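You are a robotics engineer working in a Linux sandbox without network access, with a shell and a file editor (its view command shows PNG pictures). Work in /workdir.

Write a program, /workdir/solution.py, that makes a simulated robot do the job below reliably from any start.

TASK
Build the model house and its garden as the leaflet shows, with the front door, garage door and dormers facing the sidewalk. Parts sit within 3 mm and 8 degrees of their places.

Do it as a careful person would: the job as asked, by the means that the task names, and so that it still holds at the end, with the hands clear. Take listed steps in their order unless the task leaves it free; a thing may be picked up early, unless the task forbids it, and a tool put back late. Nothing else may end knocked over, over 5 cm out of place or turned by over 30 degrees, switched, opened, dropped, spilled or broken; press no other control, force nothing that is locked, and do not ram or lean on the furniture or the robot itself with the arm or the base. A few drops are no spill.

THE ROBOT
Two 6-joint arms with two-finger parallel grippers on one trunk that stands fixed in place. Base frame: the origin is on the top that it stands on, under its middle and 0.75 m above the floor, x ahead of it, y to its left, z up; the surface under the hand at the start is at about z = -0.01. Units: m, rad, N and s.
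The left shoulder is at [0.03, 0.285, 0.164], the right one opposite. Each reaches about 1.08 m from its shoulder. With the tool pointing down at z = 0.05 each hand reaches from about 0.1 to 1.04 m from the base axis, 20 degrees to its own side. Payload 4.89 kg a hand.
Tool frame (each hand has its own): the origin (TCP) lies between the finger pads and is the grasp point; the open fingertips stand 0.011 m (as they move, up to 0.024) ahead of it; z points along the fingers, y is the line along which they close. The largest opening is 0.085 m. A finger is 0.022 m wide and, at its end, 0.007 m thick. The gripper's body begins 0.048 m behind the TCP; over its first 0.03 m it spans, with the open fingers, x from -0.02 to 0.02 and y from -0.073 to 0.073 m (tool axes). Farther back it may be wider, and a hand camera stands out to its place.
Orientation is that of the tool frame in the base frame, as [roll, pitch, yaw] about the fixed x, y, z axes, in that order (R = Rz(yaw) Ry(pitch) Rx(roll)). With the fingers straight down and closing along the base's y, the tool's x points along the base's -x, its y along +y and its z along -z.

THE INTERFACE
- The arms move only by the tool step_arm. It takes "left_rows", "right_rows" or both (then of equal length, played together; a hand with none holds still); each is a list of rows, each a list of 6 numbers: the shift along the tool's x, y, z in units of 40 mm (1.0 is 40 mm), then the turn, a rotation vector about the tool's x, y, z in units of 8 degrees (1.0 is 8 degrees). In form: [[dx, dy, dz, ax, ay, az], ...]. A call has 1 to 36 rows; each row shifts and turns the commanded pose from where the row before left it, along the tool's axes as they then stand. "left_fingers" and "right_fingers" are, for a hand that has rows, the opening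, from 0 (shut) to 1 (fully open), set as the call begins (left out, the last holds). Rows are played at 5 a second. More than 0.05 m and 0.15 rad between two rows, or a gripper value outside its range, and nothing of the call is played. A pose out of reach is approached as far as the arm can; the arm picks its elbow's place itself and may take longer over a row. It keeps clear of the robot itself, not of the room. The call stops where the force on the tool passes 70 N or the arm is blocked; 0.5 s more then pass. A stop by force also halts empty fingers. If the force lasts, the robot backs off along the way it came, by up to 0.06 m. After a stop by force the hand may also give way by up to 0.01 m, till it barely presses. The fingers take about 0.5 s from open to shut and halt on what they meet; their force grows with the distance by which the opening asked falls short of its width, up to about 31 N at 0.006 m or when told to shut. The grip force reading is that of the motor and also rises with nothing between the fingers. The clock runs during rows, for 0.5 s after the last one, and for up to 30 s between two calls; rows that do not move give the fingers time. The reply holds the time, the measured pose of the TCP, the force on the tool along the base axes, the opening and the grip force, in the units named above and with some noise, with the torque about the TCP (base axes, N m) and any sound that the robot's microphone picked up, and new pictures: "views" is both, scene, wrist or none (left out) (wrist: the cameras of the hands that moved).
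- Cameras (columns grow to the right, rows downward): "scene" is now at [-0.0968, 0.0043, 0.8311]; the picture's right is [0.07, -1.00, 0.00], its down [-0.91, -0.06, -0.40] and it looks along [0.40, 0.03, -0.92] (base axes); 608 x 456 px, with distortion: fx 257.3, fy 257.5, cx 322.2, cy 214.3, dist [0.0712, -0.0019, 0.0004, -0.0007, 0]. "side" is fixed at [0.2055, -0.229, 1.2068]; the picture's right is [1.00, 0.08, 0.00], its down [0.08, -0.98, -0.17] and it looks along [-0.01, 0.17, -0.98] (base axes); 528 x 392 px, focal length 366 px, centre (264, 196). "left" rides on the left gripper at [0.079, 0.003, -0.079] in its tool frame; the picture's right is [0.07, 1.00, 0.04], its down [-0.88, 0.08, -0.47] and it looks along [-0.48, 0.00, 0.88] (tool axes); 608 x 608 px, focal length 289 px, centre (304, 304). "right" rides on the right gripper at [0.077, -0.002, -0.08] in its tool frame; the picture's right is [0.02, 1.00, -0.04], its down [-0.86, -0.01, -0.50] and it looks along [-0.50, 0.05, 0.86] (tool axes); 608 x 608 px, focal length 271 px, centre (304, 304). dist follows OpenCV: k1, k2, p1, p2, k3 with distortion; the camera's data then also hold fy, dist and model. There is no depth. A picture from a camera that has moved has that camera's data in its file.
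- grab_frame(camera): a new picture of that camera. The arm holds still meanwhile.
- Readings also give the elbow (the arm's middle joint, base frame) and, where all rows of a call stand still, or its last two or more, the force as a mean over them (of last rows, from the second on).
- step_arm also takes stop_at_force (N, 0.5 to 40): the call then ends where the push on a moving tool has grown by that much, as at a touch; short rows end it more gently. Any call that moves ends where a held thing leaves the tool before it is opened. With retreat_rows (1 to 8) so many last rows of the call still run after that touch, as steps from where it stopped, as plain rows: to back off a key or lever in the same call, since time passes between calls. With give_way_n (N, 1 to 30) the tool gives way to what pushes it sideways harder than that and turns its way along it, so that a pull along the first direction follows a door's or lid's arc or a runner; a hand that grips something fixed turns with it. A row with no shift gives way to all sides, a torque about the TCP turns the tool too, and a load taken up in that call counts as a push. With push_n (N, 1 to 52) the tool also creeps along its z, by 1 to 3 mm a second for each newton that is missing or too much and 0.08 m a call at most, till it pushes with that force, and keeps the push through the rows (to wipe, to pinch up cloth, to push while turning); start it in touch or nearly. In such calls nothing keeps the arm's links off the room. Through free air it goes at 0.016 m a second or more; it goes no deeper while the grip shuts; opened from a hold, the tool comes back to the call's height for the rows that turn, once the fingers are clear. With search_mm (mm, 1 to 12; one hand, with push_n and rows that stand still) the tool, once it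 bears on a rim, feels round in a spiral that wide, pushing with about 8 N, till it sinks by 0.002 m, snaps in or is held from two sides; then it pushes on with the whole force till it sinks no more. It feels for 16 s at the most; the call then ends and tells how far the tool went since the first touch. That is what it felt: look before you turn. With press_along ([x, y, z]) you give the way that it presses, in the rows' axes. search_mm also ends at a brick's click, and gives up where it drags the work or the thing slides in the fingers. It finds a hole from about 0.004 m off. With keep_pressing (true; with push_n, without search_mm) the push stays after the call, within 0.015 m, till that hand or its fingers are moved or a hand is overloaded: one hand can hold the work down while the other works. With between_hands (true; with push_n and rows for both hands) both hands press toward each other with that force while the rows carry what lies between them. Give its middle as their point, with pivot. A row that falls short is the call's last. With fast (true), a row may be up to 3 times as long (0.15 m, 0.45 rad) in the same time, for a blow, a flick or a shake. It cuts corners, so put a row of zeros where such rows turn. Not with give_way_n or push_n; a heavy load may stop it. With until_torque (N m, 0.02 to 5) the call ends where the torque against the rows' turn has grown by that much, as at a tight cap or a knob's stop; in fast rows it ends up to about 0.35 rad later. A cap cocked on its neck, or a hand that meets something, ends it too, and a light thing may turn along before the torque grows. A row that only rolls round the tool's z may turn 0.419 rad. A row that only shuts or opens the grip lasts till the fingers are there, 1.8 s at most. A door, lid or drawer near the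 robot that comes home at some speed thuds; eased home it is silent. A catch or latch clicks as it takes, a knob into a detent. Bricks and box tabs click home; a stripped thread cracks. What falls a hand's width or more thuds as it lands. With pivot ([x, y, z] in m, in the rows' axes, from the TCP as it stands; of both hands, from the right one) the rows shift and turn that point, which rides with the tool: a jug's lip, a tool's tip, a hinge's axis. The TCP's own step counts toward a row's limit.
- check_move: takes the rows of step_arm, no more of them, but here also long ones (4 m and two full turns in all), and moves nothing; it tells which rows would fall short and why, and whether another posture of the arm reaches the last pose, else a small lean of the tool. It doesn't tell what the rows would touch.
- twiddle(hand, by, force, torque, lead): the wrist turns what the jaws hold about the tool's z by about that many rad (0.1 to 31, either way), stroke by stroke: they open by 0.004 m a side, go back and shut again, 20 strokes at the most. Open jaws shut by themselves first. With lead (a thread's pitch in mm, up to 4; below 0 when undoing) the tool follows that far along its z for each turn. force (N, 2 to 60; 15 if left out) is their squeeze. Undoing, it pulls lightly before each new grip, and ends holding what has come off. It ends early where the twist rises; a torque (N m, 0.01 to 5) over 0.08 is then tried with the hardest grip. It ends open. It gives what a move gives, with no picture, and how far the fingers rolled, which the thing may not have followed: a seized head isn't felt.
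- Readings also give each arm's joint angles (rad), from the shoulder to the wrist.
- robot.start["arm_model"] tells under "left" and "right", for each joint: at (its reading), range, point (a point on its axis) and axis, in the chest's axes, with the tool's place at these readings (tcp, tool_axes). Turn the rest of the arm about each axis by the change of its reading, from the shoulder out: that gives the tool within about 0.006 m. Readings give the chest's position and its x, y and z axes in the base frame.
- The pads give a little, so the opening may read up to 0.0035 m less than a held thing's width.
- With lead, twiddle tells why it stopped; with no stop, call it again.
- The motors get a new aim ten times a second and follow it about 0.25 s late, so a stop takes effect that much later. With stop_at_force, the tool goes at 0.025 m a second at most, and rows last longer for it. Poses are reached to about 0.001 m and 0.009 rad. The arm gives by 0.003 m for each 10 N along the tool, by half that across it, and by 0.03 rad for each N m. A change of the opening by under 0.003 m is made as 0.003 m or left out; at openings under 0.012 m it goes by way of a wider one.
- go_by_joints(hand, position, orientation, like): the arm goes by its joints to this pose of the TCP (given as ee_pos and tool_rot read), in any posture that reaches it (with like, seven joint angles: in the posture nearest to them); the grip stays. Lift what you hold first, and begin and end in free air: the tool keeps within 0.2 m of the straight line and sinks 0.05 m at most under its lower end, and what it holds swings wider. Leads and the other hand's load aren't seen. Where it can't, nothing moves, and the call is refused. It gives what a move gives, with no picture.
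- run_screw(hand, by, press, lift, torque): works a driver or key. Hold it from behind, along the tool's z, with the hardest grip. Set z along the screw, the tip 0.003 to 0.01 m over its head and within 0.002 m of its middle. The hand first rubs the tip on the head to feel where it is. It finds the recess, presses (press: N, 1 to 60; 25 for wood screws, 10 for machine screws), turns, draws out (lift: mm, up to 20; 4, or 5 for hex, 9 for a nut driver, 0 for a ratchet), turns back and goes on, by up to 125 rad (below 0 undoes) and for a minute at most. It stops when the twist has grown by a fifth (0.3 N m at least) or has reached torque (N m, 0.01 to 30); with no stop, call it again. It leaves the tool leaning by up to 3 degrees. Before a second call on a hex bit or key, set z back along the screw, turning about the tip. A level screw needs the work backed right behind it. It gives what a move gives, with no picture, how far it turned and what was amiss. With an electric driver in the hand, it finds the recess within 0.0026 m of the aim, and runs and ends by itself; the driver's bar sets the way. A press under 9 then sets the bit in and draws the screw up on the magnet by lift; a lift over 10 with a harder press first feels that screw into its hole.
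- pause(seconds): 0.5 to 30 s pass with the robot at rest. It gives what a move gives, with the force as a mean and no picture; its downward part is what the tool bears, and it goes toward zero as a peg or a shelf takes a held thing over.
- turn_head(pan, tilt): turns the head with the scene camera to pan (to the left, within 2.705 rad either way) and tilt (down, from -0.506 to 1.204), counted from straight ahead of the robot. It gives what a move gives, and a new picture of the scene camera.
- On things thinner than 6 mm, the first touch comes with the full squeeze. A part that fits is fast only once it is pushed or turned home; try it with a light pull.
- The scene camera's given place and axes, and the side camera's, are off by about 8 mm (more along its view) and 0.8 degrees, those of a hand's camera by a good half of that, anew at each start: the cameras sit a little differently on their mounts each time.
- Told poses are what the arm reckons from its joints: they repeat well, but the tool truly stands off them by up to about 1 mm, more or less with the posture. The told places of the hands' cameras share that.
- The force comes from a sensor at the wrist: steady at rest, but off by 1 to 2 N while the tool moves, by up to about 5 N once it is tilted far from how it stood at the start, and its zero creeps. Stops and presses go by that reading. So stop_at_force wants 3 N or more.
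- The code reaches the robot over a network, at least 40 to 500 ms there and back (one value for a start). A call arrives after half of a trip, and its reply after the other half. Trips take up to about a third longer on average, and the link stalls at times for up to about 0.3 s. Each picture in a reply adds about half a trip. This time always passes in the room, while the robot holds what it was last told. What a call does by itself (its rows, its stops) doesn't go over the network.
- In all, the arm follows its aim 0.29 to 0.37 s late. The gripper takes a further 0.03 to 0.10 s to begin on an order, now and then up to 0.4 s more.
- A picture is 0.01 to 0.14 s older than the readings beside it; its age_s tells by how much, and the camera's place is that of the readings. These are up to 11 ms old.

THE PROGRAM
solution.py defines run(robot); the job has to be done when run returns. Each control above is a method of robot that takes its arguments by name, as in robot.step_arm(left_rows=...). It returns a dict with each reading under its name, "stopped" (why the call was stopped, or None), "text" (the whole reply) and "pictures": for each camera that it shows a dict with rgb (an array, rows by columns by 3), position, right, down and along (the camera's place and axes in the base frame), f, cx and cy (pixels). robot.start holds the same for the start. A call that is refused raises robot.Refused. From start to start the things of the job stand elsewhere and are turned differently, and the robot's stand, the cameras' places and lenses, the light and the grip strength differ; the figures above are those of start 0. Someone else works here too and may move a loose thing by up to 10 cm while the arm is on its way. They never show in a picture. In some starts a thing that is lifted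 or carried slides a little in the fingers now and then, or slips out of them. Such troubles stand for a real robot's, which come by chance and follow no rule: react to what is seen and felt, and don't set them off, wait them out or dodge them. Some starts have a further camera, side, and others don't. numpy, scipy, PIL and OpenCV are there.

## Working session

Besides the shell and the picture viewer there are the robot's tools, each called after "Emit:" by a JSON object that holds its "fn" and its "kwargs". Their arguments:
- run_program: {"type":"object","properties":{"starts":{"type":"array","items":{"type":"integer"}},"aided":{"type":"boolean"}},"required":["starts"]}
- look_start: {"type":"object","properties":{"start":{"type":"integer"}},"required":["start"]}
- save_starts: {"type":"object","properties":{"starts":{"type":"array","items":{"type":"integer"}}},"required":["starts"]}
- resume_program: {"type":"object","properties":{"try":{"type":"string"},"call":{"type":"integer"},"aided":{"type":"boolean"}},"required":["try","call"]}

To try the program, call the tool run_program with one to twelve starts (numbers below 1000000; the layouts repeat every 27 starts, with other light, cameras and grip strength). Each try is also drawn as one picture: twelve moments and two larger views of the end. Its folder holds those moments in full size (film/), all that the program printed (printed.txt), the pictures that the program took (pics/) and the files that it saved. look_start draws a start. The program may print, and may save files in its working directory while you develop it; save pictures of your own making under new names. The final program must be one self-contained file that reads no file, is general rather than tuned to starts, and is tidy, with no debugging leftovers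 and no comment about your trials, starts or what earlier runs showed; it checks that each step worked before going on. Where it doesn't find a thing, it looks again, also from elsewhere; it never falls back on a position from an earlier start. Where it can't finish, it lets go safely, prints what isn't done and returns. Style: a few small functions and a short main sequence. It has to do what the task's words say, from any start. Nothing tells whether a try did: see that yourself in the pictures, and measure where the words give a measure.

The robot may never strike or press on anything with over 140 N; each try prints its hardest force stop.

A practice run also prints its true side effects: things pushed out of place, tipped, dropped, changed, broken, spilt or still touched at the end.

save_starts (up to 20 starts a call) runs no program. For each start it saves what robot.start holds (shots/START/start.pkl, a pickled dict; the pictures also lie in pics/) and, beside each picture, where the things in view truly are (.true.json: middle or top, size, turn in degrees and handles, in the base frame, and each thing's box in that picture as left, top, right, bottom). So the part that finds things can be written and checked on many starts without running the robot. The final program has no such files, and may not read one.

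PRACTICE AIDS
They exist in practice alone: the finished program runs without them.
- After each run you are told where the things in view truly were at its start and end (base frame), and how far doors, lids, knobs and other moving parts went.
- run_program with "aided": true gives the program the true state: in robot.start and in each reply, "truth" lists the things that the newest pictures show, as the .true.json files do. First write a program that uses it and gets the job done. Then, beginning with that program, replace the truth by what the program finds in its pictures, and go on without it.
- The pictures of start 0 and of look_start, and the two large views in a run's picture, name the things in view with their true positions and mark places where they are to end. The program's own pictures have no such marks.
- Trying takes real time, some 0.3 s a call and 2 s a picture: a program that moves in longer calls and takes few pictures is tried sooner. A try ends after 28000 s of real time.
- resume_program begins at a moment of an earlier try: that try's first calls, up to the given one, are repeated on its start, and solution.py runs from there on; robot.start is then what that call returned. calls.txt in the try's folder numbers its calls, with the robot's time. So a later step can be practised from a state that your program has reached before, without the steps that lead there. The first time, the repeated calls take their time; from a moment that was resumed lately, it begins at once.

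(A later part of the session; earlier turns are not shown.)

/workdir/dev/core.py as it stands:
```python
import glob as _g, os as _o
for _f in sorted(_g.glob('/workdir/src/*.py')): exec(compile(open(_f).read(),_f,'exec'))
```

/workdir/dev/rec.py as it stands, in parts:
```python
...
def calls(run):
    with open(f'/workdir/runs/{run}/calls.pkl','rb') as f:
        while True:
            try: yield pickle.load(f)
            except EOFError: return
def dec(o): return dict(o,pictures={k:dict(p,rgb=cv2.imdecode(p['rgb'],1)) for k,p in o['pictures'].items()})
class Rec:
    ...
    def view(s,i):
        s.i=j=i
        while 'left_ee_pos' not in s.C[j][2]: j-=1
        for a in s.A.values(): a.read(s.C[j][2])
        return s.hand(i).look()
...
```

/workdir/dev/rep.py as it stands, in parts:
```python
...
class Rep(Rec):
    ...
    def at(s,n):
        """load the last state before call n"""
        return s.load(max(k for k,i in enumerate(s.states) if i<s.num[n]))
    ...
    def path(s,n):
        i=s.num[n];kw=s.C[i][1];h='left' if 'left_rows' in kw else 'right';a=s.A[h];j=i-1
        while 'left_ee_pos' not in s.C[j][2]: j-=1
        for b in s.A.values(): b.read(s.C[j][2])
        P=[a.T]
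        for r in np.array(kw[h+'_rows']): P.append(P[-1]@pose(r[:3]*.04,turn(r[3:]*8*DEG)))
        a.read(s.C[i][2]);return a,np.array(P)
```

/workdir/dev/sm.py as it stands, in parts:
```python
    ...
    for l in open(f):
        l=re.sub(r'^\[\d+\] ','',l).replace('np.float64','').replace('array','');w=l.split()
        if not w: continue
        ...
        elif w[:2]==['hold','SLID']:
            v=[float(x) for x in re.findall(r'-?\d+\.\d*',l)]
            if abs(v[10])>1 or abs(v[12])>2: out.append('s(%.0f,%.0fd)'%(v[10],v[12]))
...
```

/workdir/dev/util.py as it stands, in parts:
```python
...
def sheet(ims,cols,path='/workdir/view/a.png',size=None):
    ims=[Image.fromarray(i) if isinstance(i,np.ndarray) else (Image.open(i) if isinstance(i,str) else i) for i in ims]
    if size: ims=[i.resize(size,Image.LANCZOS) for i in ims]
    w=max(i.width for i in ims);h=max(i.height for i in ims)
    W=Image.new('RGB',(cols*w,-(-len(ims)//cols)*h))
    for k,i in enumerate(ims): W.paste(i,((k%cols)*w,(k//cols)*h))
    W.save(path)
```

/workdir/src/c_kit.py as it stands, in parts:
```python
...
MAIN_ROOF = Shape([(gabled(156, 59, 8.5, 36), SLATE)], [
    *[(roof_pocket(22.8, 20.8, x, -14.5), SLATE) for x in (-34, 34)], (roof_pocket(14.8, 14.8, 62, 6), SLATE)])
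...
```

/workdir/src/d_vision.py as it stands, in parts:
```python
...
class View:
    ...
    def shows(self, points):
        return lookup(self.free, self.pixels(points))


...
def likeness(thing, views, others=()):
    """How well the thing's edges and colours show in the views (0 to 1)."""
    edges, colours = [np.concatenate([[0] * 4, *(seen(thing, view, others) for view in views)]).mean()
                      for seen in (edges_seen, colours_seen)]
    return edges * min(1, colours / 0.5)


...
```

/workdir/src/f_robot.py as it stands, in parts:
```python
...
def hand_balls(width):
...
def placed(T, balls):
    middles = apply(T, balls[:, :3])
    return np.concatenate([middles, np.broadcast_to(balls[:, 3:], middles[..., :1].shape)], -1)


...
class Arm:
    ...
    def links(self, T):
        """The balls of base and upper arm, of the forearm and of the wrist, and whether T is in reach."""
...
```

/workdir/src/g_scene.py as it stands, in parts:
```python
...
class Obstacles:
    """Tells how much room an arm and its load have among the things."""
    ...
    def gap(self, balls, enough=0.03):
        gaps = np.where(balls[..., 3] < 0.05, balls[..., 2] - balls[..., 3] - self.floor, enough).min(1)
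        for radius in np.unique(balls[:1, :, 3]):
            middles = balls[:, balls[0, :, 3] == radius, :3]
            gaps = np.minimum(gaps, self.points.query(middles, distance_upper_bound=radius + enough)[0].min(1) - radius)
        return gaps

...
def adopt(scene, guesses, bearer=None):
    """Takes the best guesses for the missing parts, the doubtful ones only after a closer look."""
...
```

Emit:
{"fn": "run_program", "kwargs": {"starts": [117,118,119,120,121,122,110,112]}}

```text
start 117: the program ran to its end; ended at 304 s after 113 calls; force stops 0; side effects: none; picture: runs/014_start117/film.png
truly, at the start (base frame, m): brick ground floor middle [0.207, 0.221, 0.019], turned 95.0 degrees; upper floor middle [0.114, 0.203, 0.015], turned -88.0 degrees; main roof middle [0.485, 0.377, 0.014], turned 12.0 degrees; dormer middle [0.482, -0.469, 0.012], turned 4.0 degrees; dormer middle [0.389, -0.371, 0.012], turned 174.0 degrees; chimney middle [0.293, -0.279, 0.014], turned -113.0 degrees; brick garage middle [0.229, 0.424, 0.016], turned -121.0 degrees; garage roof middle [0.312, 0.422, 0.009], turned -92.0 degrees; porch deck middle [0.528, -0.301, 0.003], turned 166.0 degrees; porch roof middle [0.216, -0.426, 0.006], turned -162.0 degrees; porch column middle [0.293, -0.233, 0.016], turned -156.0 degrees; porch column middle [0.452, -0.123, 0.016], turned -5.0 degrees; round model tree middle [0.382, -0.293, 0.027], turned 167.0 degrees; round model tree middle [0.249, -0.32, 0.027], turned -38.0 degrees; model cypress middle [0.445, 0.02, 0.038], turned -177.0 degrees; model hedge middle [0.06, -0.275, 0.007], turned 179.0 degrees
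truly, at the end (base frame, m): brick ground floor middle [0.207, 0.221, 0.019], turned 95.0 degrees; upper floor middle [0.114, 0.203, 0.015], turned -88.0 degrees; main roof middle [0.485, 0.377, 0.014], turned 12.0 degrees; dormer middle [0.482, -0.469, 0.012], turned 4.0 degrees; dormer middle [0.389, -0.371, 0.012], turned 174.0 degrees; chimney middle [0.293, -0.279, 0.014], turned -113.0 degrees; brick garage middle [0.229, 0.424, 0.016], turned -121.0 degrees; garage roof middle [0.312, 0.422, 0.009], turned -92.0 degrees; porch deck middle [0.528, -0.301, 0.003], turned 166.0 degrees; porch roof middle [0.216, -0.426, 0.006], turned -162.0 degrees; porch column middle [0.293, -0.233, 0.016], turned -156.0 degrees; porch column middle [0.452, -0.123, 0.016], turned -5.0 degrees; round model tree middle [0.382, -0.293, 0.027], turned 167.0 degrees; round model tree middle [0.249, -0.32, 0.027], turned -38.0 degrees; model cypress middle [0.445, 0.02, 0.038], turned -177.0 degrees; model hedge middle [0.06, -0.275, 0.007], turned 179.0 degrees
Setback: no free way was found
Setback: no free way was found
Setback: no free way was found
Setback: no free way was found
Setback: no free way was found
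Setback: no free way was found
Setback: no free way was found
Setback: no free way was found
Setback: no free way was found
Setback: no free way was found
Setback: no free way was found
Setback: no free way was found
Setback: no free way was found
Setback: no free way was found
Setback: no free way was found
Setback: no free way was found
Not in place: porch deck, ground floor, garage, garage roof, left column, right column, porch roof, upper floor, main roof, chimney, left dormer, right dormer, hedge, fence, cypress, left round tree, right round tree

start 118: the program ran to its end; ended at 1134 s after 433 calls; force stops 0; side effects: none; picture: runs/014_start118/film.png
truly, at the start (base frame, m): brick ground floor middle [0.132, 0.217, 0.016], turned 36.0 degrees; upper floor middle [0.423, 0.238, 0.012], turned 115.0 degrees; main roof middle [0.372, 0.486, 0.011], turned -163.0 degrees; dormer middle [0.326, -0.234, 0.009], turned -129.0 degrees; dormer middle [0.262, -0.391, 0.009], turned -64.0 degrees; chimney middle [0.402, -0.242, 0.012], turned 114.0 degrees; brick garage middle [0.244, 0.303, 0.013], turned 37.0 degrees; garage roof middle [0.672, 0.279, 0.006], turned -133.0 degrees; porch deck middle [0.207, -0.343, 0.0], turned -117.0 degrees; porch roof middle [0.293, -0.3, 0.003], turned -90.0 degrees; porch column middle [0.187, -0.246, 0.013], turned -158.0 degrees; porch column middle [0.598, -0.449, 0.013], turned -123.0 degrees; round model tree middle [0.124, -0.221, 0.025], turned 26.0 degrees; round model tree middle [0.369, -0.316, 0.025], turned 88.0 degrees; model cypress middle [0.467, -0.128, 0.036], turned 143.0 degrees; model hedge middle [0.194, -0.097, 0.004], turned 112.0 degrees
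truly, at the end (base frame, m): brick ground floor middle [0.372, -0.013, 0.034], turned -90.0 degrees; upper floor middle [0.372, -0.013, 0.07], turned 90.0 degrees; main roof middle [0.371, -0.013, 0.101], turned -90.0 degrees; dormer middle [0.357, 0.021, 0.103], turned -90.0 degrees; dormer middle [0.357, -0.046, 0.103], turned 90.0 degrees; chimney middle [0.377, -0.074, 0.119], turned 90.0 degrees; brick garage middle [0.368, -0.119, 0.031], turned -90.0 degrees; garage roof middle [0.368, -0.119, 0.058], turned -90.0 degrees; porch deck middle [0.329, 0.001, 0.014], turned -90.0 degrees; porch roof middle [0.329, 0.001, 0.056], turned -90.0 degrees; porch column middle [0.329, -0.018, 0.031], turned -89.0 degrees; round model tree middle [0.308, 0.079, 0.031], turned 68.0 degrees; round model tree middle [0.291, -0.171, 0.031], turned 126.0 degrees; model cypress middle [0.398, 0.094, 0.042], turned -136.0 degrees; model hedge middle [0.272, -0.051, 0.017], turned 90.0 degrees; picket fence middle [0.267, 0.062, 0.018], turned 91.0 degrees

start 119: the program ran to its end; ended at 1317 s after 431 calls; force stops 0; side effects: none; picture: runs/014_start119/film.png
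truly, at the start (base frame, m): brick ground floor middle [0.474, 0.299, 0.023], turned -90.0 degrees; upper floor middle [0.269, 0.24, 0.019], turned 28.0 degrees; main roof middle [0.58, 0.321, 0.018], turned -87.0 degrees; dormer middle [0.384, -0.441, 0.016], turned 120.0 degrees; dormer middle [0.343, -0.329, 0.016], turned -108.0 degrees; chimney middle [0.074, -0.144, 0.018], turned 53.0 degrees; brick garage middle [0.328, 0.475, 0.02], turned -171.0 degrees; garage roof middle [0.197, -0.417, 0.013], turned -45.0 degrees; porch deck middle [0.103, -0.26, 0.006], turned 121.0 degrees; porch roof middle [0.443, -0.509, 0.01], turned -26.0 degrees; porch column middle [0.527, 0.106, 0.02], turned 33.0 degrees; porch column middle [0.474, -0.047, 0.02], turned 32.0 degrees; round model tree middle [0.392, -0.344, 0.031], turned -63.0 degrees; round model tree middle [0.302, -0.236, 0.031], turned -122.0 degrees; model cypress middle [0.13, -0.156, 0.042], turned 30.0 degrees; model hedge middle [0.26, 0.346, 0.01], turned -58.0 degrees
truly, at the end (base frame, m): brick ground floor middle [0.375, 0.008, 0.04], turned -92.0 degrees; upper floor middle [0.375, 0.008, 0.076], turned -92.0 degrees; main roof middle [0.374, 0.009, 0.107], turned -92.0 degrees; dormer middle [0.358, -0.025, 0.109], turned -92.0 degrees; dormer middle [0.361, 0.043, 0.109], turned -92.0 degrees; chimney middle [0.378, -0.053, 0.125], turned 88.0 degrees; brick garage middle [0.366, -0.097, 0.037], turned -92.0 degrees; garage roof middle [0.366, -0.097, 0.064], turned 88.0 degrees; porch deck middle [0.332, 0.025, 0.02], turned 88.0 degrees; porch roof middle [0.332, 0.024, 0.062], turned 88.0 degrees; porch column middle [0.332, 0.006, 0.037], turned 87.0 degrees; porch column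 middle [0.333, 0.044, 0.037], turned -3.0 degrees; round model tree middle [0.286, -0.145, 0.037], turned -32.0 degrees; round model tree middle [0.316, 0.103, 0.037], turned -117.0 degrees; model cypress middle [0.406, 0.113, 0.048], turned 25.0 degrees; model hedge middle [0.274, -0.025, 0.023], turned -92.0 degrees

start 120: the program ran to its end; ended at 1183 s after 387 calls; force stops 0; side effects: none; picture: runs/014_start120/film.png
truly, at the start (base frame, m): brick ground floor middle [0.394, 0.281, 0.016], turned 83.0 degrees; upper floor middle [0.598, 0.302, 0.012], turned 155.0 degrees; main roof middle [0.306, 0.377, 0.011], turned 51.0 degrees; dormer middle [0.296, -0.147, 0.009], turned -49.0 degrees; dormer middle [0.346, -0.283, 0.009], turned -108.0 degrees; chimney middle [0.45, -0.093, 0.012], turned -160.0 degrees; brick garage middle [0.43, 0.424, 0.013], turned -174.0 degrees; garage roof middle [0.038, -0.262, 0.006], turned -3.0 degrees; porch deck middle [0.168, 0.117, 0.0], turned 169.0 degrees; porch roof middle [0.464, 0.528, 0.004], turned 22.0 degrees; porch column middle [0.141, -0.114, 0.013], turned -61.0 degrees; porch column middle [0.262, -0.183, 0.013], turned -131.0 degrees; round model tree middle [0.164, 0.023, 0.024], turned -166.0 degrees; round model tree middle [0.522, -0.322, 0.024], turned -62.0 degrees; model cypress middle [0.293, -0.416, 0.035], turned -75.0 degrees; model hedge middle [0.32, -0.228, 0.004], turned 89.0 degrees
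truly, at the end (base frame, m): brick ground floor middle [0.383, 0.055, 0.033], turned -99.0 degrees; upper floor middle [0.384, 0.055, 0.067], turned 81.0 degrees; main roof middle [0.306, 0.377, 0.011], turned 51.0 degrees; dormer middle [0.296, -0.147, 0.009], turned -49.0 degrees; dormer middle [0.346, -0.283, 0.009], turned -108.0 degrees; chimney middle [0.45, -0.093, 0.012], turned -160.0 degrees; brick garage middle [0.363, -0.043, 0.03], turned -99.0 degrees; garage roof middle [0.362, -0.043, 0.055], turned 81.0 degrees; porch deck middle [0.345, 0.076, 0.013], turned -99.0 degrees; porch roof middle [0.344, 0.076, 0.053], turned -99.0 degrees; porch column middle [0.342, 0.058, 0.03], turned -9.0 degrees; porch column middle [0.347, 0.093, 0.03], turned 171.0 degrees; round model tree middle [0.164, 0.023, 0.024], turned -166.0 degrees; round model tree middle [0.522, -0.322, 0.024], turned -62.0 degrees; model cypress middle [0.293, -0.416, 0.035], turned -75.0 degrees; model hedge middle [0.32, -0.228, 0.004], turned 89.0 degrees
Setback: a part slipped out of the fingers
Setback: no free way was found
Setback: no free way was found
Setback: no free way was found
Setback: no free way was found
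Setback: no free way was found
Setback: no free way was found
Setback: no free way was found
Setback: no free way was found
Not in place: main roof, chimney, left dormer, right dormer, hedge, fence, cypress, left round tree, right round tree

start 121: the program ran to its end; ended at 1160 s after 427 calls; force stops 0; side effects: none; picture: runs/014_start121/film.png
truly, at the start (base frame, m): brick ground floor middle [0.263, 0.336, 0.016], turned -160.0 degrees; upper floor middle [0.344, 0.127, 0.012], turned 105.0 degrees; main roof middle [0.148, 0.118, 0.011], turned -115.0 degrees; dormer middle [0.376, -0.362, 0.008], turned -95.0 degrees; dormer middle [0.351, -0.45, 0.008], turned -54.0 degrees; chimney middle [0.117, -0.215, 0.011], turned 54.0 degrees; brick garage middle [0.626, 0.301, 0.013], turned -126.0 degrees; garage roof middle [0.465, 0.283, 0.005], turned 165.0 degrees; porch deck middle [0.302, -0.606, -0.001], turned -102.0 degrees; porch roof middle [0.284, -0.474, 0.002], turned 94.0 degrees; porch column middle [0.44, -0.309, 0.013], turned -25.0 degrees; porch column middle [0.587, -0.52, 0.013], turned -9.0 degrees; round model tree middle [0.535, -0.488, 0.025], turned 146.0 degrees; round model tree middle [0.581, -0.437, 0.025], turned -157.0 degrees; model cypress middle [0.477, -0.168, 0.037], turned -111.0 degrees; model hedge middle [0.188, -0.342, 0.003], turned 147.0 degrees
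truly, at the end (base frame, m): brick ground floor middle [0.361, -0.121, 0.035], turned -95.0 degrees; upper floor middle [0.361, -0.121, 0.072], turned 86.0 degrees; main roof middle [0.361, -0.121, 0.105], turned -94.0 degrees; dormer middle [0.348, -0.084, 0.107], turned -95.0 degrees; dormer middle [0.343, -0.155, 0.107], turned 86.0 degrees; chimney middle [0.362, -0.186, 0.124], turned -4.0 degrees; brick garage middle [0.347, -0.232, 0.031], turned -95.0 degrees; garage roof middle [0.347, -0.232, 0.06], turned 86.0 degrees; porch deck middle [0.317, -0.101, 0.013], turned 85.0 degrees; porch roof middle [0.317, -0.101, 0.058], turned 86.0 degrees; porch column middle [0.319, -0.081, 0.031], turned -5.0 degrees; porch column middle [0.315, -0.121, 0.031], turned -5.0 degrees; round model tree middle [0.262, -0.278, 0.031], turned 169.0 degrees; round model tree middle [0.303, -0.019, 0.031], turned -102.0 degrees; model cypress middle [0.398, -0.012, 0.043], turned -22.0 degrees; model hedge middle [0.253, -0.151, 0.016], turned -95.0 degrees
Setback: a part is no longer where it was

start 122: the program ran to its end; ended at 1499 s after 523 calls; force stops 0; side effects: none; picture: runs/014_start122/film.png
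truly, at the start (base frame, m): brick ground floor middle [0.282, 0.508, 0.023], turned -22.0 degrees; upper floor middle [0.558, 0.334, 0.019], turned 3.0 degrees; main roof middle [0.366, 0.321, 0.018], turned -148.0 degrees; dormer middle [0.372, -0.166, 0.016], turned -95.0 degrees; dormer middle [0.382, -0.514, 0.016], turned -122.0 degrees; chimney middle [0.261, -0.269, 0.018], turned 52.0 degrees; brick garage middle [0.48, 0.491, 0.02], turned -15.0 degrees; garage roof middle [0.215, 0.295, 0.013], turned 23.0 degrees; porch deck middle [0.316, -0.442, 0.006], turned -178.0 degrees; porch roof middle [0.489, -0.077, 0.009], turned -90.0 degrees; porch column middle [0.312, -0.274, 0.02], turned -176.0 degrees; porch column middle [0.459, -0.457, 0.02], turned -48.0 degrees; round model tree middle [0.401, -0.268, 0.033], turned 144.0 degrees; round model tree middle [0.199, -0.202, 0.033], turned 82.0 degrees; model cypress middle [0.298, -0.205, 0.044], turned 169.0 degrees; model hedge middle [0.618, -0.236, 0.01], turned -5.0 degrees
truly, at the end (base frame, m): brick ground floor middle [0.376, 0.065, 0.042], turned -89.0 degrees; upper floor middle [0.376, 0.065, 0.08], turned -89.0 degrees; main roof middle [0.375, 0.065, 0.112], turned -89.0 degrees; dormer middle [0.359, 0.1, 0.114], turned -89.0 degrees; dormer middle [0.361, 0.029, 0.114], turned -89.0 degrees; chimney middle [0.383, 0.0, 0.132], turned 91.0 degrees; brick garage middle [0.373, -0.046, 0.039], turned -89.0 degrees; garage roof middle [0.373, -0.047, 0.067], turned -89.0 degrees; porch deck middle [0.33, 0.08, 0.02], turned 91.0 degrees; porch roof middle [0.33, 0.08, 0.065], turned -89.0 degrees; porch column middle [0.329, 0.101, 0.039], turned -179.0 degrees; porch column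 middle [0.33, 0.06, 0.039], turned 1.0 degrees; round model tree middle [0.293, -0.102, 0.039], turned 176.0 degrees; round model tree middle [0.307, 0.161, 0.039], turned 116.0 degrees; model cypress middle [0.401, 0.178, 0.05], turned -179.0 degrees; model hedge middle [0.271, 0.024, 0.024], turned -89.0 degrees
Setback: a part slipped out of the fingers
Setback: a part is no longer where it was
Setback: the cypress has turned in the fingers

start 110: the program ran to its end; ended at 2315 s after 862 calls; force stops 0; side effects: none; picture: runs/014_start110/film.png
truly, at the start (base frame, m): brick ground floor middle [0.291, 0.33, 0.016], turned -77.0 degrees; upper floor middle [0.123, 0.19, 0.012], turned 154.0 degrees; main roof middle [0.546, 0.45, 0.011], turned -175.0 degrees; dormer middle [0.325, -0.282, 0.009], turned 67.0 degrees; dormer middle [0.334, -0.173, 0.009], turned 58.0 degrees; chimney middle [0.401, -0.38, 0.012], turned -144.0 degrees; brick garage middle [0.411, 0.419, 0.013], turned -95.0 degrees; garage roof middle [0.325, -0.367, 0.007], turned 29.0 degrees; porch deck middle [0.654, -0.219, 0.0], turned 28.0 degrees; porch roof middle [0.455, 0.35, 0.004], turned 179.0 degrees; porch column middle [0.311, -0.205, 0.013], turned -39.0 degrees; porch column middle [0.579, -0.26, 0.013], turned 23.0 degrees; round model tree middle [0.422, -0.321, 0.024], turned -173.0 degrees; round model tree middle [0.641, -0.284, 0.024], turned 45.0 degrees; model cypress middle [0.47, 0.004, 0.034], turned -72.0 degrees; model hedge middle [0.154, -0.316, 0.004], turned 141.0 degrees
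truly, at the end (base frame, m): brick ground floor middle [0.355, 0.053, 0.033], turned -84.0 degrees; upper floor middle [0.355, 0.053, 0.066], turned 96.0 degrees; main roof middle [0.356, 0.053, 0.095], turned -84.0 degrees; dormer middle [0.346, 0.02, 0.097], turned -84.0 degrees; dormer middle [0.339, 0.083, 0.097], turned 96.0 degrees; chimney middle [0.368, -0.003, 0.112], turned -84.0 degrees; brick garage middle [0.36, -0.046, 0.03], turned -84.0 degrees; garage roof middle [0.36, -0.045, 0.055], turned 96.0 degrees; porch deck middle [0.313, 0.062, 0.013], turned -84.0 degrees; porch roof middle [0.313, 0.062, 0.053], turned 96.0 degrees; porch column middle [0.311, 0.08, 0.03], turned -84.0 degrees; porch column middle [0.315, 0.044, 0.03], turned 6.0 degrees; round model tree middle [0.288, 0.133, 0.03], turned -147.0 degrees; round model tree middle [0.294, -0.101, 0.03], turned 85.0 degrees; model cypress middle [0.369, 0.154, 0.04], turned -130.0 degrees; model hedge middle [0.266, 0.009, 0.016], turned -84.0 degrees
Setback: the left dormer doesn't go in
Setback: the right dormer has turned in the fingers
Setback: the right dormer has turned in the fingers
Setback: the right dormer has turned in the fingers
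Setback: the right dormer has turned in the fingers
Setback: the right dormer has turned in the fingers
Setback: the right dormer has turned in the fingers

start 112: the program ran to its end; ended at 5513 s after 1856 calls; force stops 0; side effects: none; picture: runs/014_start112/film.png
truly, at the start (base frame, m): brick ground floor middle [0.266, 0.403, 0.022], turned 84.0 degrees; upper floor middle [0.527, 0.362, 0.019], turned 165.0 degrees; main roof middle [0.087, 0.274, 0.018], turned 14.0 degrees; dormer middle [0.223, -0.264, 0.016], turned 130.0 degrees; dormer middle [0.301, -0.186, 0.016], turned 19.0 degrees; chimney middle [0.319, -0.257, 0.018], turned -76.0 degrees; brick garage middle [0.318, -0.32, 0.02], turned -162.0 degrees; garage roof middle [0.056, -0.202, 0.013], turned 103.0 degrees; porch deck middle [0.118, -0.128, 0.006], turned -149.0 degrees; porch roof middle [0.16, -0.282, 0.01], turned -25.0 degrees; porch column middle [0.173, -0.055, 0.02], turned 67.0 degrees; porch column middle [0.593, -0.298, 0.02], turned -33.0 degrees; round model tree middle [0.385, 0.425, 0.031], turned -140.0 degrees; round model tree middle [0.461, -0.249, 0.031], turned -137.0 degrees; model cypress middle [0.467, -0.33, 0.042], turned -141.0 degrees; model hedge middle [0.581, 0.533, 0.01], turned 121.0 degrees
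truly, at the end (base frame, m): brick ground floor middle [0.346, 0.098, 0.04], turned -95.0 degrees; upper floor middle [0.444, 0.014, 0.038], turned 8.0 degrees; main roof middle [0.431, -0.051, 0.025], turned 175.0 degrees; dormer middle [0.082, 0.218, 0.016], turned 135.0 degrees; dormer middle [0.253, 0.323, 0.016], turned 136.0 degrees; chimney middle [0.469, -0.113, 0.007], turned -49.0 degrees; brick garage middle [0.331, -0.006, 0.037], turned -97.0 degrees; garage roof middle [0.331, -0.006, 0.064], turned -97.0 degrees; porch deck middle [0.305, 0.117, 0.02], turned 84.0 degrees; porch roof middle [0.306, 0.116, 0.062], turned -96.0 degrees; porch column middle [0.307, 0.135, 0.037], turned 84.0 degrees; porch column middle [0.303, 0.098, 0.037], turned -6.0 degrees; round model tree middle [0.385, 0.425, 0.031], turned -140.0 degrees; round model tree middle [0.461, -0.249, 0.031], turned -137.0 degrees; model cypress middle [0.467, -0.33, 0.042], turned -141.0 degrees; model hedge middle [0.581, 0.533, 0.01], turned 121.0 degrees
Setback: no free way was found
Setback: a part is no longer where it was
Setback: the arm fell short
Setback: the arm fell short
Setback: the right dormer doesn't go in
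Setback: a part isn't in its place
Setback: no free way was found
Setback: no free way was found
Setback: the arm fell short
Setback: no free way was found
Setback: a part is no longer where it was
Setback: stopped in row 13 (right hand): the force on the tool changed by as much as was asked; the commanded pose now lies on the row's line, as far along as the tool got
Setback: stopped in row 9 (left hand): the force on the tool changed by as much as was asked; the commanded pose now lies on the row's line, as far along as the tool got
Setback: no free way was found
Setback: no free way was found
Setback: no free way was found
Setback: no free way was found
Setback: no free way was found
Setback: no free way was found
Setback: no free way was found
Setback: no free way was found
Setback: no free way was found
Not in place: upper floor, main roof, chimney, left dormer, right dormer, hedge, fence, cypress, left round tree, right round tree
```

```bash
cd /workdir/dev; python3 sm.py 014 | cut -c1-900
```

```text
014_start110 |pordec -0.3 |groflo -0.1 |gar -0.3 |garroo 0.3 |lefcol -0.1 |rigcol -0.1 |porroo -0.5 |uppflo -0.0 |mairoo -0.2 |chi 0.2 |lefdor 27.0 26.0 26.6 s(-2,-3d) 31.3 s(-4,3d) 3.4 3.9 3.8 3.9 3.3 s(0,2d) 3.4 5.2 3.1 3.8 <#345 SETBACK the left dormer doesn't go in> <#376 STRUCK DORMER> <closer DORMER 0.48> <closer DORMER 0.46> <found DORMER 0.77 up0.> |lefdor 8.6 8.7 -0.0 |rigdor 25.9 <#442 SETBACK the right dormer has turned in the f> <#472 STRUCK DORMER> <found DORMER 0.78 up1.> |rigdor <#488 SETBACK the right dormer has turned in the f> <#519 STRUCK DORMER> <found DORMER 0.77 up1.> |rigdor <#535 SETBACK the right dormer has turned in the f> <#568 STRUCK DORMER> <found DORMER 0.77 up1.> |rigdor 24.5 25.1 <#590 SETBACK the right dormer has turned in the f> <#619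 STRUCK DORMER> <found DORMER 0.77 up1.> |rigdor <#635 SETBACK the right dormer has turned in the f> <#664 STRUCK DORMER> 

014_start112 <#110 SETBACK no free way was found> |pordec hov0.01 <#181 SETBACK a part is no longer where it was> <#193 STRUCK DECK> <found DECK 0.83 up1.> |pordec 2.0 -1.4 |groflo -0.0 |gar -0.2 |garroo -0.2 |lefcol 8.1 7.3 7.2 6.9 8.1 6.8 7.4 8.2 7.2 8.2 7.4 -0.8 |rigcol -0.2 |porroo -1.1 |uppflo 4.4 -0.1 |mairoo <#378 SETBACK the arm fell short> <#409 STRUCK MAIN_ROOF> <found MAIN_ROOF 0.76 up1.> |mairoo <#412 SETBACK the arm fell short> <#442 STRUCK MAIN_ROOF> <found MAIN_ROOF 0.78 up1.> |mairoo s(2,2d) -0.1 |chi 0.2 |lefdor 26.4 0.4 |rigdor 25.7 26.5 s(-3,-2d) 30.0 s(-2,1d) 21.3 s(-3,0d) 2.5 s(-1,-0d) 3.2 3.5 s(-1,-0d) 4.6 4.0 4.7 4.1 3.6 5.2 <#545 SETBACK the right dormer doesn't go in> s(3,7d) <#578 STRUCK DORMER> <found DORMER 0.82 up0.> |rigdor -3.5 rel:DORME0.31 <#600 STRUCK CHIMNEY> aga:DORME0.09 <#600 STRUCK DORMER> aga:DORME0.10 <#600 STRUCK DORMER> aga:MAIN_0.03 <#600 STRUC

014_start117 <#106 SETBACK no free way was found> <#107 SETBACK no free way was found> <#108 SETBACK no free way was found> <#109 SETBACK no free way was found> <#110 SETBACK no free way was found> <#111 SETBACK no free way was found> <#112 SETBACK no free way was found> <#113 SETBACK no free way was found> <#113 SETBACK no free way was found> <#113 SETBACK no free way was found> <#113 SETBACK no free way was found> <#113 SETBACK no free way was found> <#113 SETBACK no free way was found> <#113 SETBACK no free way was found> <#113 SETBACK no free way was found> <#113 SETBACK no free way was found> 

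014_start118 |pordec -0.3 |groflo -0.2 |gar -0.5 |garroo 0.1 |lefcol -0.3 |rigcol -1.1 |porroo 0.1 |uppflo -0.0 |mairoo -0.1 |chi -0.1 |lefdor 25.4 0.2 |rigdor 25.9 0.3 |hed s(1,-2d) 0.7 |fen -0.5 |cyp -0.0 |lefroutre -0.1 |rigroutre -0.5 

014_start119 |pordec -0.5 |groflo -0.2 |gar 0.1 |garroo 0.1 |lefcol 0.1 |rigcol -0.4 |porroo -0.0 |uppflo -0.2 |mairoo -0.4 |chi -0.1 |lefdor 0.5 |rigdor 0.3 |hed 0.0 |fen 0.2 |cyp -0.3 |lefroutre -0.0 rel:ROUND0.34 |rigroutre 10.6 0.1 rel:ROUND0.37 

014_start120 |pordec -0.1 |groflo -0.1 |gar -0.2 |garroo -0.2 |lefcol -0.0 |rigcol -0.4 |porroo -0.3 |uppflo <#252 SETBACK a part slipped out of the fingers> <found UPPER_FLOOR 0.78 up1.> |uppflo 0.0 |mairoo <#280 SETBACK no free way was found> |mairoo <#295 SETBACK no free way was found> |mairoo <#310 SETBACK no free way was found> |mairoo <#325 SETBACK no free way was found> |mairoo <#340 SETBACK no free way was found> |mairoo <#355 SETBACK no free way was found> |mairoo <#370 SETBACK no free way was found> |mairoo <#385 SETBACK no free way was found> 

014_start121 |pordec 3.0 -0.1 |groflo 0.3 |gar -0.1 |garroo 0.6 |lefcol 8.5 0.5 |rigcol -0.1 |porroo 0.4 |uppflo 0.1 |mairoo -0.0 |chi 0.4 |lefdor 0.1 |rigdor hov0.11 <#293 SETBACK a part is no longer where it was> <#307 STRUCK DORMER> <found DORMER 0.87 up1.> |rigdor 0.5 |hed s(-1,2d) 3.2 0.0 |fen 0.3 |cyp -0.6 |lefroutre -0.4 |rigroutre -0.4 

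014_start122 <closer GARAGE_ROOF 0.74> |pordec 0.1 |groflo <#150 SETBACK a part slipped out of the fingers> <found GROUND_FLOOR 0.90 up1.> |groflo hov0.15 <#162 SETBACK a part is no longer where it was> <#172 STRUCK GROUND_FLOOR> <found GROUND_FLOOR 0.86 up1.> |groflo 3.0 0.3 |gar -0.8 |garroo s(-2,1d) -0.2 |lefcol s(-1,2d) -0.6 |rigcol s(0,2d) 7.2 -0.9 |porroo -0.6 |uppflo -0.1 |mairoo s(-1,0d) -0.0 |chi -0.8 |lefdor 0.3 |rigdor s(1,5d) 0.3 |hed s(-0,3d) -0.0 |fen 0.3 |cyp <#427 SETBACK the cypress has turned in the finger> <#456 STRUCK CYPRESS> <found CYPRESS 0.79 up1.> |cyp 0.8 |lefroutre 0.1 |rigroutre -0.7 
```

```bash
cd /workdir/dev
grep -B6 -m1 'SETBACK' ../runs/014_start117/log.txt | cut -c1-150; echo; grep -B5 -m2 'SETBACK no' ../runs/014_start120/log.txt | cut -c1-150; echo; grep -B4 -m1 'SETBACK no' ../runs/014_start112/log.txt | cut -c1-150; grep -B3 -m2 'SETBACK the arm' ../runs/014_start112/log.txt | cut -c1-250
```

```text
[14]   #101 grab_frame {'camera': 'left'}
[14]   #102 left 11 t 256.5 [0.1235, -0.2872, 0.1811] F [-2.0, -1.5, -1.0] w 0.0852  
[14]   #103 grab_frame {'camera': 'left'}
[14]   #104 left 17 t 260.9 [0.6388, -0.2185, 0.205] F [-0.1, -1.1, 0.2] w 0.0852  
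[14]   #105 grab_frame {'camera': 'left'}
[14]   #106 left 6 t 263.2 [0.6378, -0.2176, 0.2441] F [0.3, -0.8, -0.3] w 0.0852  
[17] SETBACK no free way was found

[66]   #278 grab_frame {'camera': 'left'}
[66] released UPPER_FLOOR True 0.9281461070637771 [-0.6579  0.5048  0.2184] [ 0.0218 -0.0122  0.1561]
[66] ===== main roof
[67]   #279 left 36 t 793.7 [-0.0794, 0.8387, 0.3112] F [-0.1, 0.3, -0.2] w 0.0571  
[67]   #280 left 12 t 797.1 [-0.3065, 0.7305, 0.3506] F [0.0, 0.4, -0.3] w 0.0571  
[72] SETBACK no free way was found
--
[73]   #292 left 27 t 835.9 [-0.033, -0.2821, 0.17] F [-0.5, -0.1, 1.0] w 0.0851  
[73]   #293 grab_frame {'camera': 'left'}
[73] ===== main roof
[74]   #294 left 36 t 845.0 [0.3935, 0.644, 0.2754] F [0.3, 0.3, -0.3] w 0.0851  
[74]   #295 left 27 t 851.4 [-0.3034, 0.7289, 0.3531] F [-0.4, 0.2, -0.3] w 0.0851  
[79] SETBACK no free way was found

[15]   #107 left 18 t 297.9 [0.205, -0.2903, 0.1832] F [-0.4, 0.8, -0.3] w 0.0852  
[15]   #108 grab_frame {'camera': 'left'}
[15]   #109 left 36 t 307.4 [0.2966, 0.744, 0.2854] F [0.3, 0.2, -1.1] w 0.0852  
[15]   #110 left 24 t 313.9 [-0.3062, 0.7305, 0.3505] F [0.6, 0.3, 0.1] w 0.0852  
[20] SETBACK no free way was found
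[98]   #377 grab_frame {'camera': 'right'}
[98] hover 0.7744425698898137 [-0.546   0.2946  0.    ]
[98]   #378 right 12 t 1055.9 [0.0274, 0.259, 0.0485] F [-0.2, -0.7, -0.7] w 0.0699  {'right hand out of reach, approached as far as the arm can': "row 3 (row 3: the arm would meet the robot's body; short by 0.004 m and 0.0 rad)"}
[98] SETBACK the arm fell short
--
[104]   #411 grab_frame {'camera': 'right'}
[105] hover 0.818694214212265 [-0.3126 -0.0046  0.    ]
[105]   #412 right 11 t 1122.9 [0.0262, 0.2591, 0.0446] F [0.3, -0.7, -0.5] w 0.0699  {'right hand out of reach, approached as far as the arm can': "row 7 (row 7: the arm would meet the robot's body; short by 0.003 m and 0.0 rad)"}
[105] SETBACK the arm fell short
```

```bash
cd /workdir/dev; sed -n '/  #579 /,/  #596 /p' ../runs/014_start112/log.txt | sed 's/np.float64//g; s/array//g; s/  */ /g' | cut -c1-260
```

```text
[146] #579 right 27 t 1516.1 [0.3013, -0.2414, 0.0575] F [0.1, -0.1, -0.1] w 0.0331 
[146] #580 grab_frame {'camera': 'right'}
[146] hover 0.7723863529137711 [-0.3265 0.1023 0. ]
[146] #581 right 11 t 1519.6 [0.3018, -0.2413, 0.0331] F [0.5, -0.1, 0.5] w 0.0331 
[146] #582 right 5 t 1522.1 [0.3018, -0.2412, 0.0331] F [0.5, 0.0, 0.7] w 0.0216 
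[146] #583 grab_frame {'camera': 'right'}
[147] gripped 0.7802743310455592 [-0.0663 0.7642 -0.0699] 21.6 21.5
[147] #584 right 4 t 1524.3 [0.3019, -0.2413, 0.0477] F [0.6, 0.0, -0.8] w 0.0216 
[148] #585 right 28 t 1531.8 [0.3067, 0.068, 0.1904] F [-0.6, -1.5, -1.6] w 0.0216 
[148] #586 grab_frame {'camera': 'right'}
[148] hold ((0.77), ([-0.0078, -0.0004, 0.0082]), ([-0.0091, 0. , -0.0087])) ((0.83), ([ 0.12 , -0.0138, 0.157 ]), ([ 0.159 , 0.6798, -0.0742]))
[148] #587 right 21 t 1537.2 [0.3048, 0.0684, 0.1578] F [-0.3, -1.3, -1.7] w 0.0216 
[148] #588 grab_frame {'camera': 'right'}
[148] hold ((0.87), ([-0.0061, 0.0129, 0.0067]), ([-0.0084, 0.0001, -0.0078])) ((0.85), ([ 0.1026, -0.0123, 0.145 ]), ([ 0.1226, 0.659 , -0.0335]))
[148] TOUCH right dormer 0 left 32.65 off [-0.325 -0.3595 31.9123] seat [0.0551 0.0061 0.1503] x [-0.0011 -0.6834 -0.73 ] aside [0. 0. 0.] right
[148] #589 right 9 t 1540.4 [0.3061, 0.0684, 0.1558] F [-0.4, -0.5, -1.3] w 0.0216 
[148] #590 right 35 t 1548.2 [0.3064, 0.0685, 0.1228] F [-0.1, -1.2, -1.3] w 0.0216 
[148] #591 grab_frame {'camera': 'right'}
[148] hold ((0.66), ([ 0.0008, -0.0168, -0.0009]), ([-0.0053, 0. , -0.005 ])) ((0.61), ([ 0.1214, -0.0114, 0.1073]), ([-0.0116, 0.0636, -0.0395]))
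[148] TOUCH right dormer 1 left -3.46 off [-1.0916 1.3696 -3.3841] seat [ 0.4738 -0.2956 0.3182] x [-0.0056 -0.6894 -0.7244] aside [0. 0. 0.] right
[148] #592 right 5 t 1550.9 [0.3065, 0.0686, 0.123] F [0.1, -1.1, -1.8] w 0.0279 
[148] #593 right 6 t 1553.0 [0.3065, 0.0686, 0.1624] F [-0.3, -1.4, -2.1] w 0.0279 
[148] #594 grab_frame {'camera': 'right'}
[149] released DORMER True 0.3074876834022631 [ 0.0141 0.1495 -0.0011] [-0.0055 -0.0029 0.2799]
[149] #595 right 7 t 1556.0 [0.2696, 0.0489, 0.2523] F [-1.1, -1.3, -1.9] w 0.0852 
[149] #596 grab_frame {'camera': 'right'}
```

```bash
cd /workdir/dev; cat > lg.py <<'E'
"""lg.py RUN a b : compact log between calls"""
import sys,re
a,b=map(int,sys.argv[2:4]);n=0
for l in open(f'/workdir/runs/{sys.argv[1]}/log.txt'):
    l=re.sub(r'^\[\d+\] +','',l).replace('np.float64','').replace('array','').strip()
    if l[:1]=='#': n=int(l.split()[0][1:])
    if not a<=n<=b or 'grab_frame' in l or l.startswith('again'): continue
    if l[0]=='#':
        m=re.match(r'(#\d+) (\w)\w+ (\d+) t \S+ (\[.*?\]) F (\[.*?\]) w (\S+)(.*)',l)
        print(m[1],m[2]+m[3],*['%.1f'%(x*1e3) for x in eval(m[4])],'F',*[round(x) for x in eval(m[5])],'w%.1f'%(float(m[6])*1e3),'STOP'*('stopped' in m[7]),'SHORT'*('reach' in m[7]),*re.findall(r"heard': '(\w+)",m[7]))
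    else:
        l=re.sub(r'-?\d+\.\d*',lambda m:('%.2f' if l.startswith(('hold','hov','rel','gri','found')) and .1<float(m[0])<1 else '%.1f')%float(m[0]),l);l=re.sub(r'[(),]| +(?=[ \]])|(?<=\[) +','',l).replace('-0.0 ','0 ').replace('0.0 ','0 ')
        if l.startswith('hold'): l=re.sub(r'\[.*?\] *\[.*?\]','',l,1)
        if l.startswith('TOUCH'): l=re.sub(r' x \[.*?\]','',l)
        print('   ',l[:150])
E
python3 lg.py 014_start112 494 522; python3 lg.py 014_start112 542 552
cat > pics.py <<'E'
"""pics.py RUN n n n: raw wrist pictures of calls"""
import sys,cv2
from rec import calls,dec
from util import sheet
N=list(map(int,sys.argv[2:]));n=0;ims=[]
for c in calls(sys.argv[1]):
    n+=c[0] not in('start','state')
    if c[0]=='grab_frame' and N and n>=N[0]:
        N.pop(0);im=dec(c[2])['pictures'][c[1]['camera']]['rgb'][::-1,::-1][130:500,120:490].copy();cv2.putText(im,str(n),(5,20),0,.7,(255,255,0),2);ims.append(cv2.resize(im,(300,300),interpolation=cv2.INTER_AREA))
    if not N: break
sheet(ims,4)
E
python3 pics.py 014_start112 497 503 509 515 521 545 548 586
```

```text
    released DORMER True 0.74 [0.1 0.89 0.0] [0 0 0.1]
    ===== right dormer
#495 r35 237.6 -253.0 63.9 F 0 0 0 w34.1  
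    hover 0.77 [-0.5 0 0.0]
#497 r10 237.3 -252.0 40.8 F 0 0 -1 w34.1  
#498 r5 237.2 -252.0 40.9 F 1 0 -1 w21.6  
    gripped 0.67 [0.16 0.74 0.1] 21.6 21.5
#500 r4 237.0 -251.9 60.8 F 0 0 -1 w21.6  
#501 r31 309.2 68.0 196.1 F 0 0 -1 w21.6  
    hold 0.76  0.73 [0 0.1 -0.1] [0 -0.2 -0.1]
#503 r20 309.3 67.8 165.4 F 0 0 0 w21.6  
    hold 0.82  0.84 [0  0 -0.3] [0  -0.7 0.0]
    TOUCH right dormer 0 left 33.9 off [0.2 0.4 33.1] seat [0 -0.3 -0.1] aside [0 0 0.0] right
#505 r9 308.3 67.9 161.2 F 0 0 -1 w21.6  
#506 r35 308.9 68.2 157.3 F 0 0 -2 w21.6 STOP 
    hold 0.60  0.58 [0.43 0.16 -1.6] [-0.3 -2.5 -0.0]
    TOUCH right dormer 1 left 25.7 off [-0.4 -1.2 25.1] seat [0.1 0.5 0.1] aside [0 0 0.0] right
#508 r11 309.8 67.2 159.3 F 0 0 -1 w21.6  
#509 r33 309.5 67.3 158.1 F 0 -1 0 w21.6 STOP 
    hold 0.57  0.60 [0.48 0.1  -1.9] [-0.2 -0.9  0.1]
    TOUCH right dormer 2 left 26.5 off [0.6 -0.5 25.9] seat [0.1 0.7 -0.1] aside [-0.3 -0.4 0.0] right
#511 r10 310.4 67.4 160.0 F 0 -1 -1 w21.6  
#512 r33 310.0 67.0 157.6 F -1 -1 -1 w21.6 STOP 
    hold SLID 0.46  0.53 [0.87 0.11 -3.1] [-0.1 -2.1 0.16]
    TOUCH right dormer 3 left 30 off [0.6 0.4 29.4] seat [0.1 0.7 -0.0] aside [0.6 0.1 0.0] right
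#514 r12 310.3 68.9 158.3 F 0 -1 -1 w21.6  
#515 r36 309.7 68.7 147.1 F -1 -1 0 w21.6 STOP 
    hold SLID 0.30  0.38 [0.84 0.1 -2.0] [0.12 1.1 -0.0]
    TOUCH right dormer 4 left 21.3 off [-1.4 0.4 20.8] seat [0.9 0.3 -0.2] aside [-0.7 0.4 0.0] right
#517 r11 309.2 67.4 149.3 F -1 0 -1 w21.6  
#518 r29 308.6 67.5 125.6 F -1 0 -1 w21.6 STOP 
    hold SLID 0.24  0.31 [0.96 0.1 -3.2] [0.14 0 0.0]
    TOUCH right dormer 5 left 2.5 off [0.8 -0.4 2.4] seat [0.1 0 -0.2] aside [0.2 -0.9 0.0] right
#520 r10 307.7 67.7 127.5 F -2 0 -1 w21.6  
#521 r10 307.0 68.6 124.7 F -2 0 -1 w21.6 STOP 
    hold SLID 0.31  0.36 [0.45 -0.1 -1.5] [0.13 -0.3 -0.0]
    TOUCH right dormer 2 left 3.2 off [-0.5 -2.0 3.1] seat [0.4 0.1 -0.2] aside [0 -1.2 0.0] right
#542 r11 310.6 67.7 125.4 F -2 -1 0 w21.6 STOP 
    hold SLID 0.39  0.45 [0.1 0 -0.4] [0.17  0.45 -0.0]
    TOUCH right dormer 9 left 5.2 off [-0.3 1.2 5.1] seat [0.7 0 -0.1] aside [-0.3 0.3 0.0] right
#544 r11 307.5 68.3 127.5 F -1 0 0 w21.6  
#545 r13 306.7 68.0 123.8 F -1 0 0 w21.6 STOP 
    SETBACK the right dormer doesn't go in
#546 r8 308.2 68.8 184.0 F 0 0 -1 w21.6  
#547 r36 297.2 -242.0 47.4 F 0 0 0 w21.6  
    hold SLID 0.31  0.41 [-0.2 0.17 3.4] [0.22 6.7 0.1]
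#549 r23 297.0 -242.5 40.7 F 0 0 0 w21.6  
#550 r17 297.3 -242.4 28.5 F 1 0 4 w21.6  
#551 r5 297.2 -242.4 28.3 F 0 0 0 w27.9  
#552 r5 296.1 -242.4 56.5 F -1 0 -1 w27.9  /workdir/dev/lg.py:13: DeprecationWarning: 'count' is passed as positional argument
  if l.startswith('hold'): l=re.sub(r'\[.*?\] *\[.*?\]','',l,1)
/workdir/dev/lg.py:13: DeprecationWarning: 'count' is passed as positional argument
  if l.startswith('hold'): l=re.sub(r'\[.*?\] *\[.*?\]','',l,1)
```

View /workdir/view/a.png

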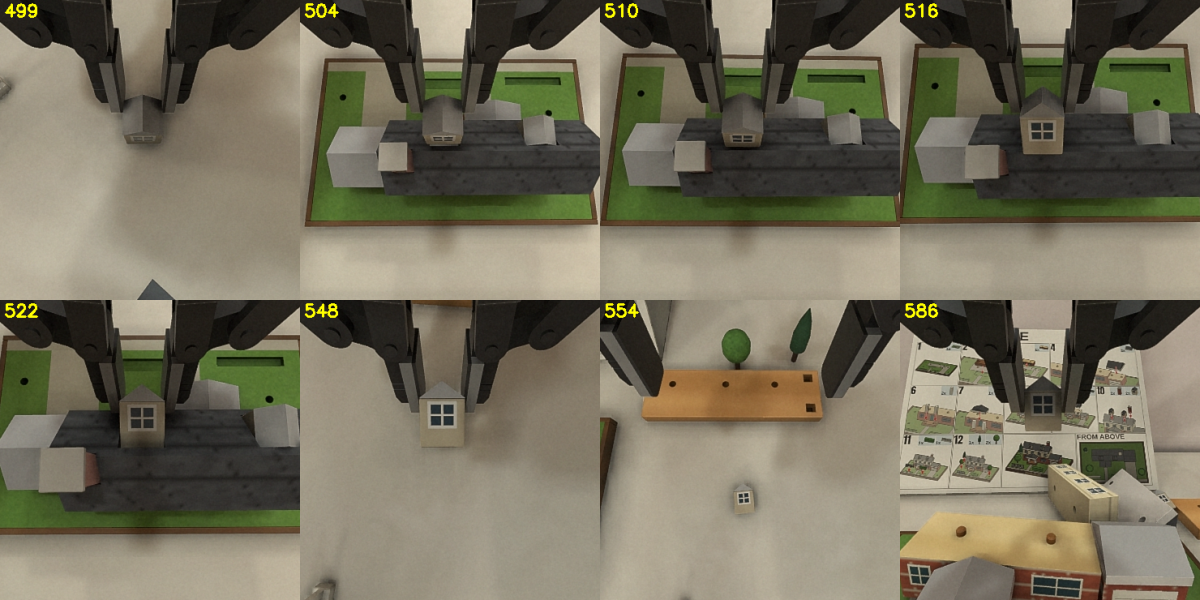

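```bash
cd /workdir/dev
sed -i "s/,'',l,1)/,'',l,count=1)/" lg.py; cat > q12.py <<'E'
from rep import *
from util import sheet
r=Rep('014_start112',640);r.at(540);sc=r.scene;roof=[t for t in sc.built if t.shape is MAIN_ROOF][0]
for n in range(535,590):
    if r.num[n] in r.pics:
        v=r.view(r.num[n])
        if v.shows(roof.middle): print(n,round(likeness(roof,[v],sc.built),2),end='; ')
print()
ob=Obstacles(sc,*sc.loose)
for n in range(546,586):
    if r.num[n] not in r.pics:
        a,P=r.path(n);g=ob.gap(placed(P,hand_balls(a.width)));h=ob.gap(np.concatenate(a.links(P)[:3],1)[:,10:])
        if min(g.min(),h.min())<.022: print(n,a.name,len(P),'hand',(g.min()*1e3).round(),g.argmin(),'arm',(h.min()*1e3).round())
E
python3 q12.py; python3 lg.py 014_start112 553 580 | grep -i 'thud\|STOP\|click'; python3 pics.py 014_start110 335 438 441 487 534 634; cp ../view/a.png ../view/b.png; python3 lg.py 014_start110 483 488; python3 lg.py 014_start122 420 427
```

```text
537 0.23; 540 0.23; 543 0.2; 558 0.68; 560 0.63; 562 0.42; 566 0.61; 570 0.3; 572 0.67; 578 0.55; 586 0.04; 588 0.1; 
546 right 9 hand -1.0 0 arm 30.0
547 right 37 hand 16.0 8 arm 30.0
549 right 24 hand 14.0 21 arm 30.0
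550 right 18 hand 0.0 17 arm 30.0
551 right 6 hand 2.0 1 arm 30.0
552 right 6 hand 2.0 0 arm 30.0
573 right 25 hand 17.0 7 arm 30.0
579 right 28 hand -4.0 9 arm 30.0
581 right 12 hand 9.0 11 arm 30.0
582 right 6 hand 8.0 1 arm 30.0
584 right 5 hand 8.0 0 arm 30.0
    hold 0.24  0.24 [0.1 0 -0.2] [0 -0.3 -0.1]
#484 l20 326.2 18.2 152.1 F -2 0 1 w20.4  
    hold 0.23  0.23 [0.1 0 -0.2] [0 -0.2 -0.0]
    TOUCH right dormer 0 left 32.3 off [0.6 0.2 30.0] seat [-0.5 0 0.9] aside [0 0 0.0] left
#486 l9 326.3 19.1 150.1 F -1 0 1 w20.4  
#487 l33 325.8 19.0 145.9 F -2 0 1 w20.4 STOP 
    hold 0.19  0.19 [0.15 0 -0.5] [0.10 -0.9 0.0]
    SETBACK the right dormer has turned in the fingers
#420 r4 296.9 -205.9 74.0 F 0 0 -1 w22.7  
#421 r31 400.2 177.9 151.1 F 0 0 0 w22.7  
    hold 0.66  0.67 [-0.1 0 -0.2] [0 -0.3 -0.0]
#423 r30 400.4 177.8 83.1 F 0 1 0 w22.7  
    hold 0.28  0.28 [-0.1 0 0.19] [0 0.61 0.0]
    TOUCH cypress 0 left 16.0 off [-1.3 -0.7 16.8] seat [0.9 0.2 0.5] aside [0 0 0.0] right
#425 r9 401.4 176.3 81.2 F 0 0 0 w22.7  
#426 r20 401.0 178.0 65.4 F 0 0 5 w22.4  
    hold SLID 0.17  0.19 [0 -0.1 0.23] [-0.3 1.3 0.0]
    SETBACK the cypress has turned in the fingers
```

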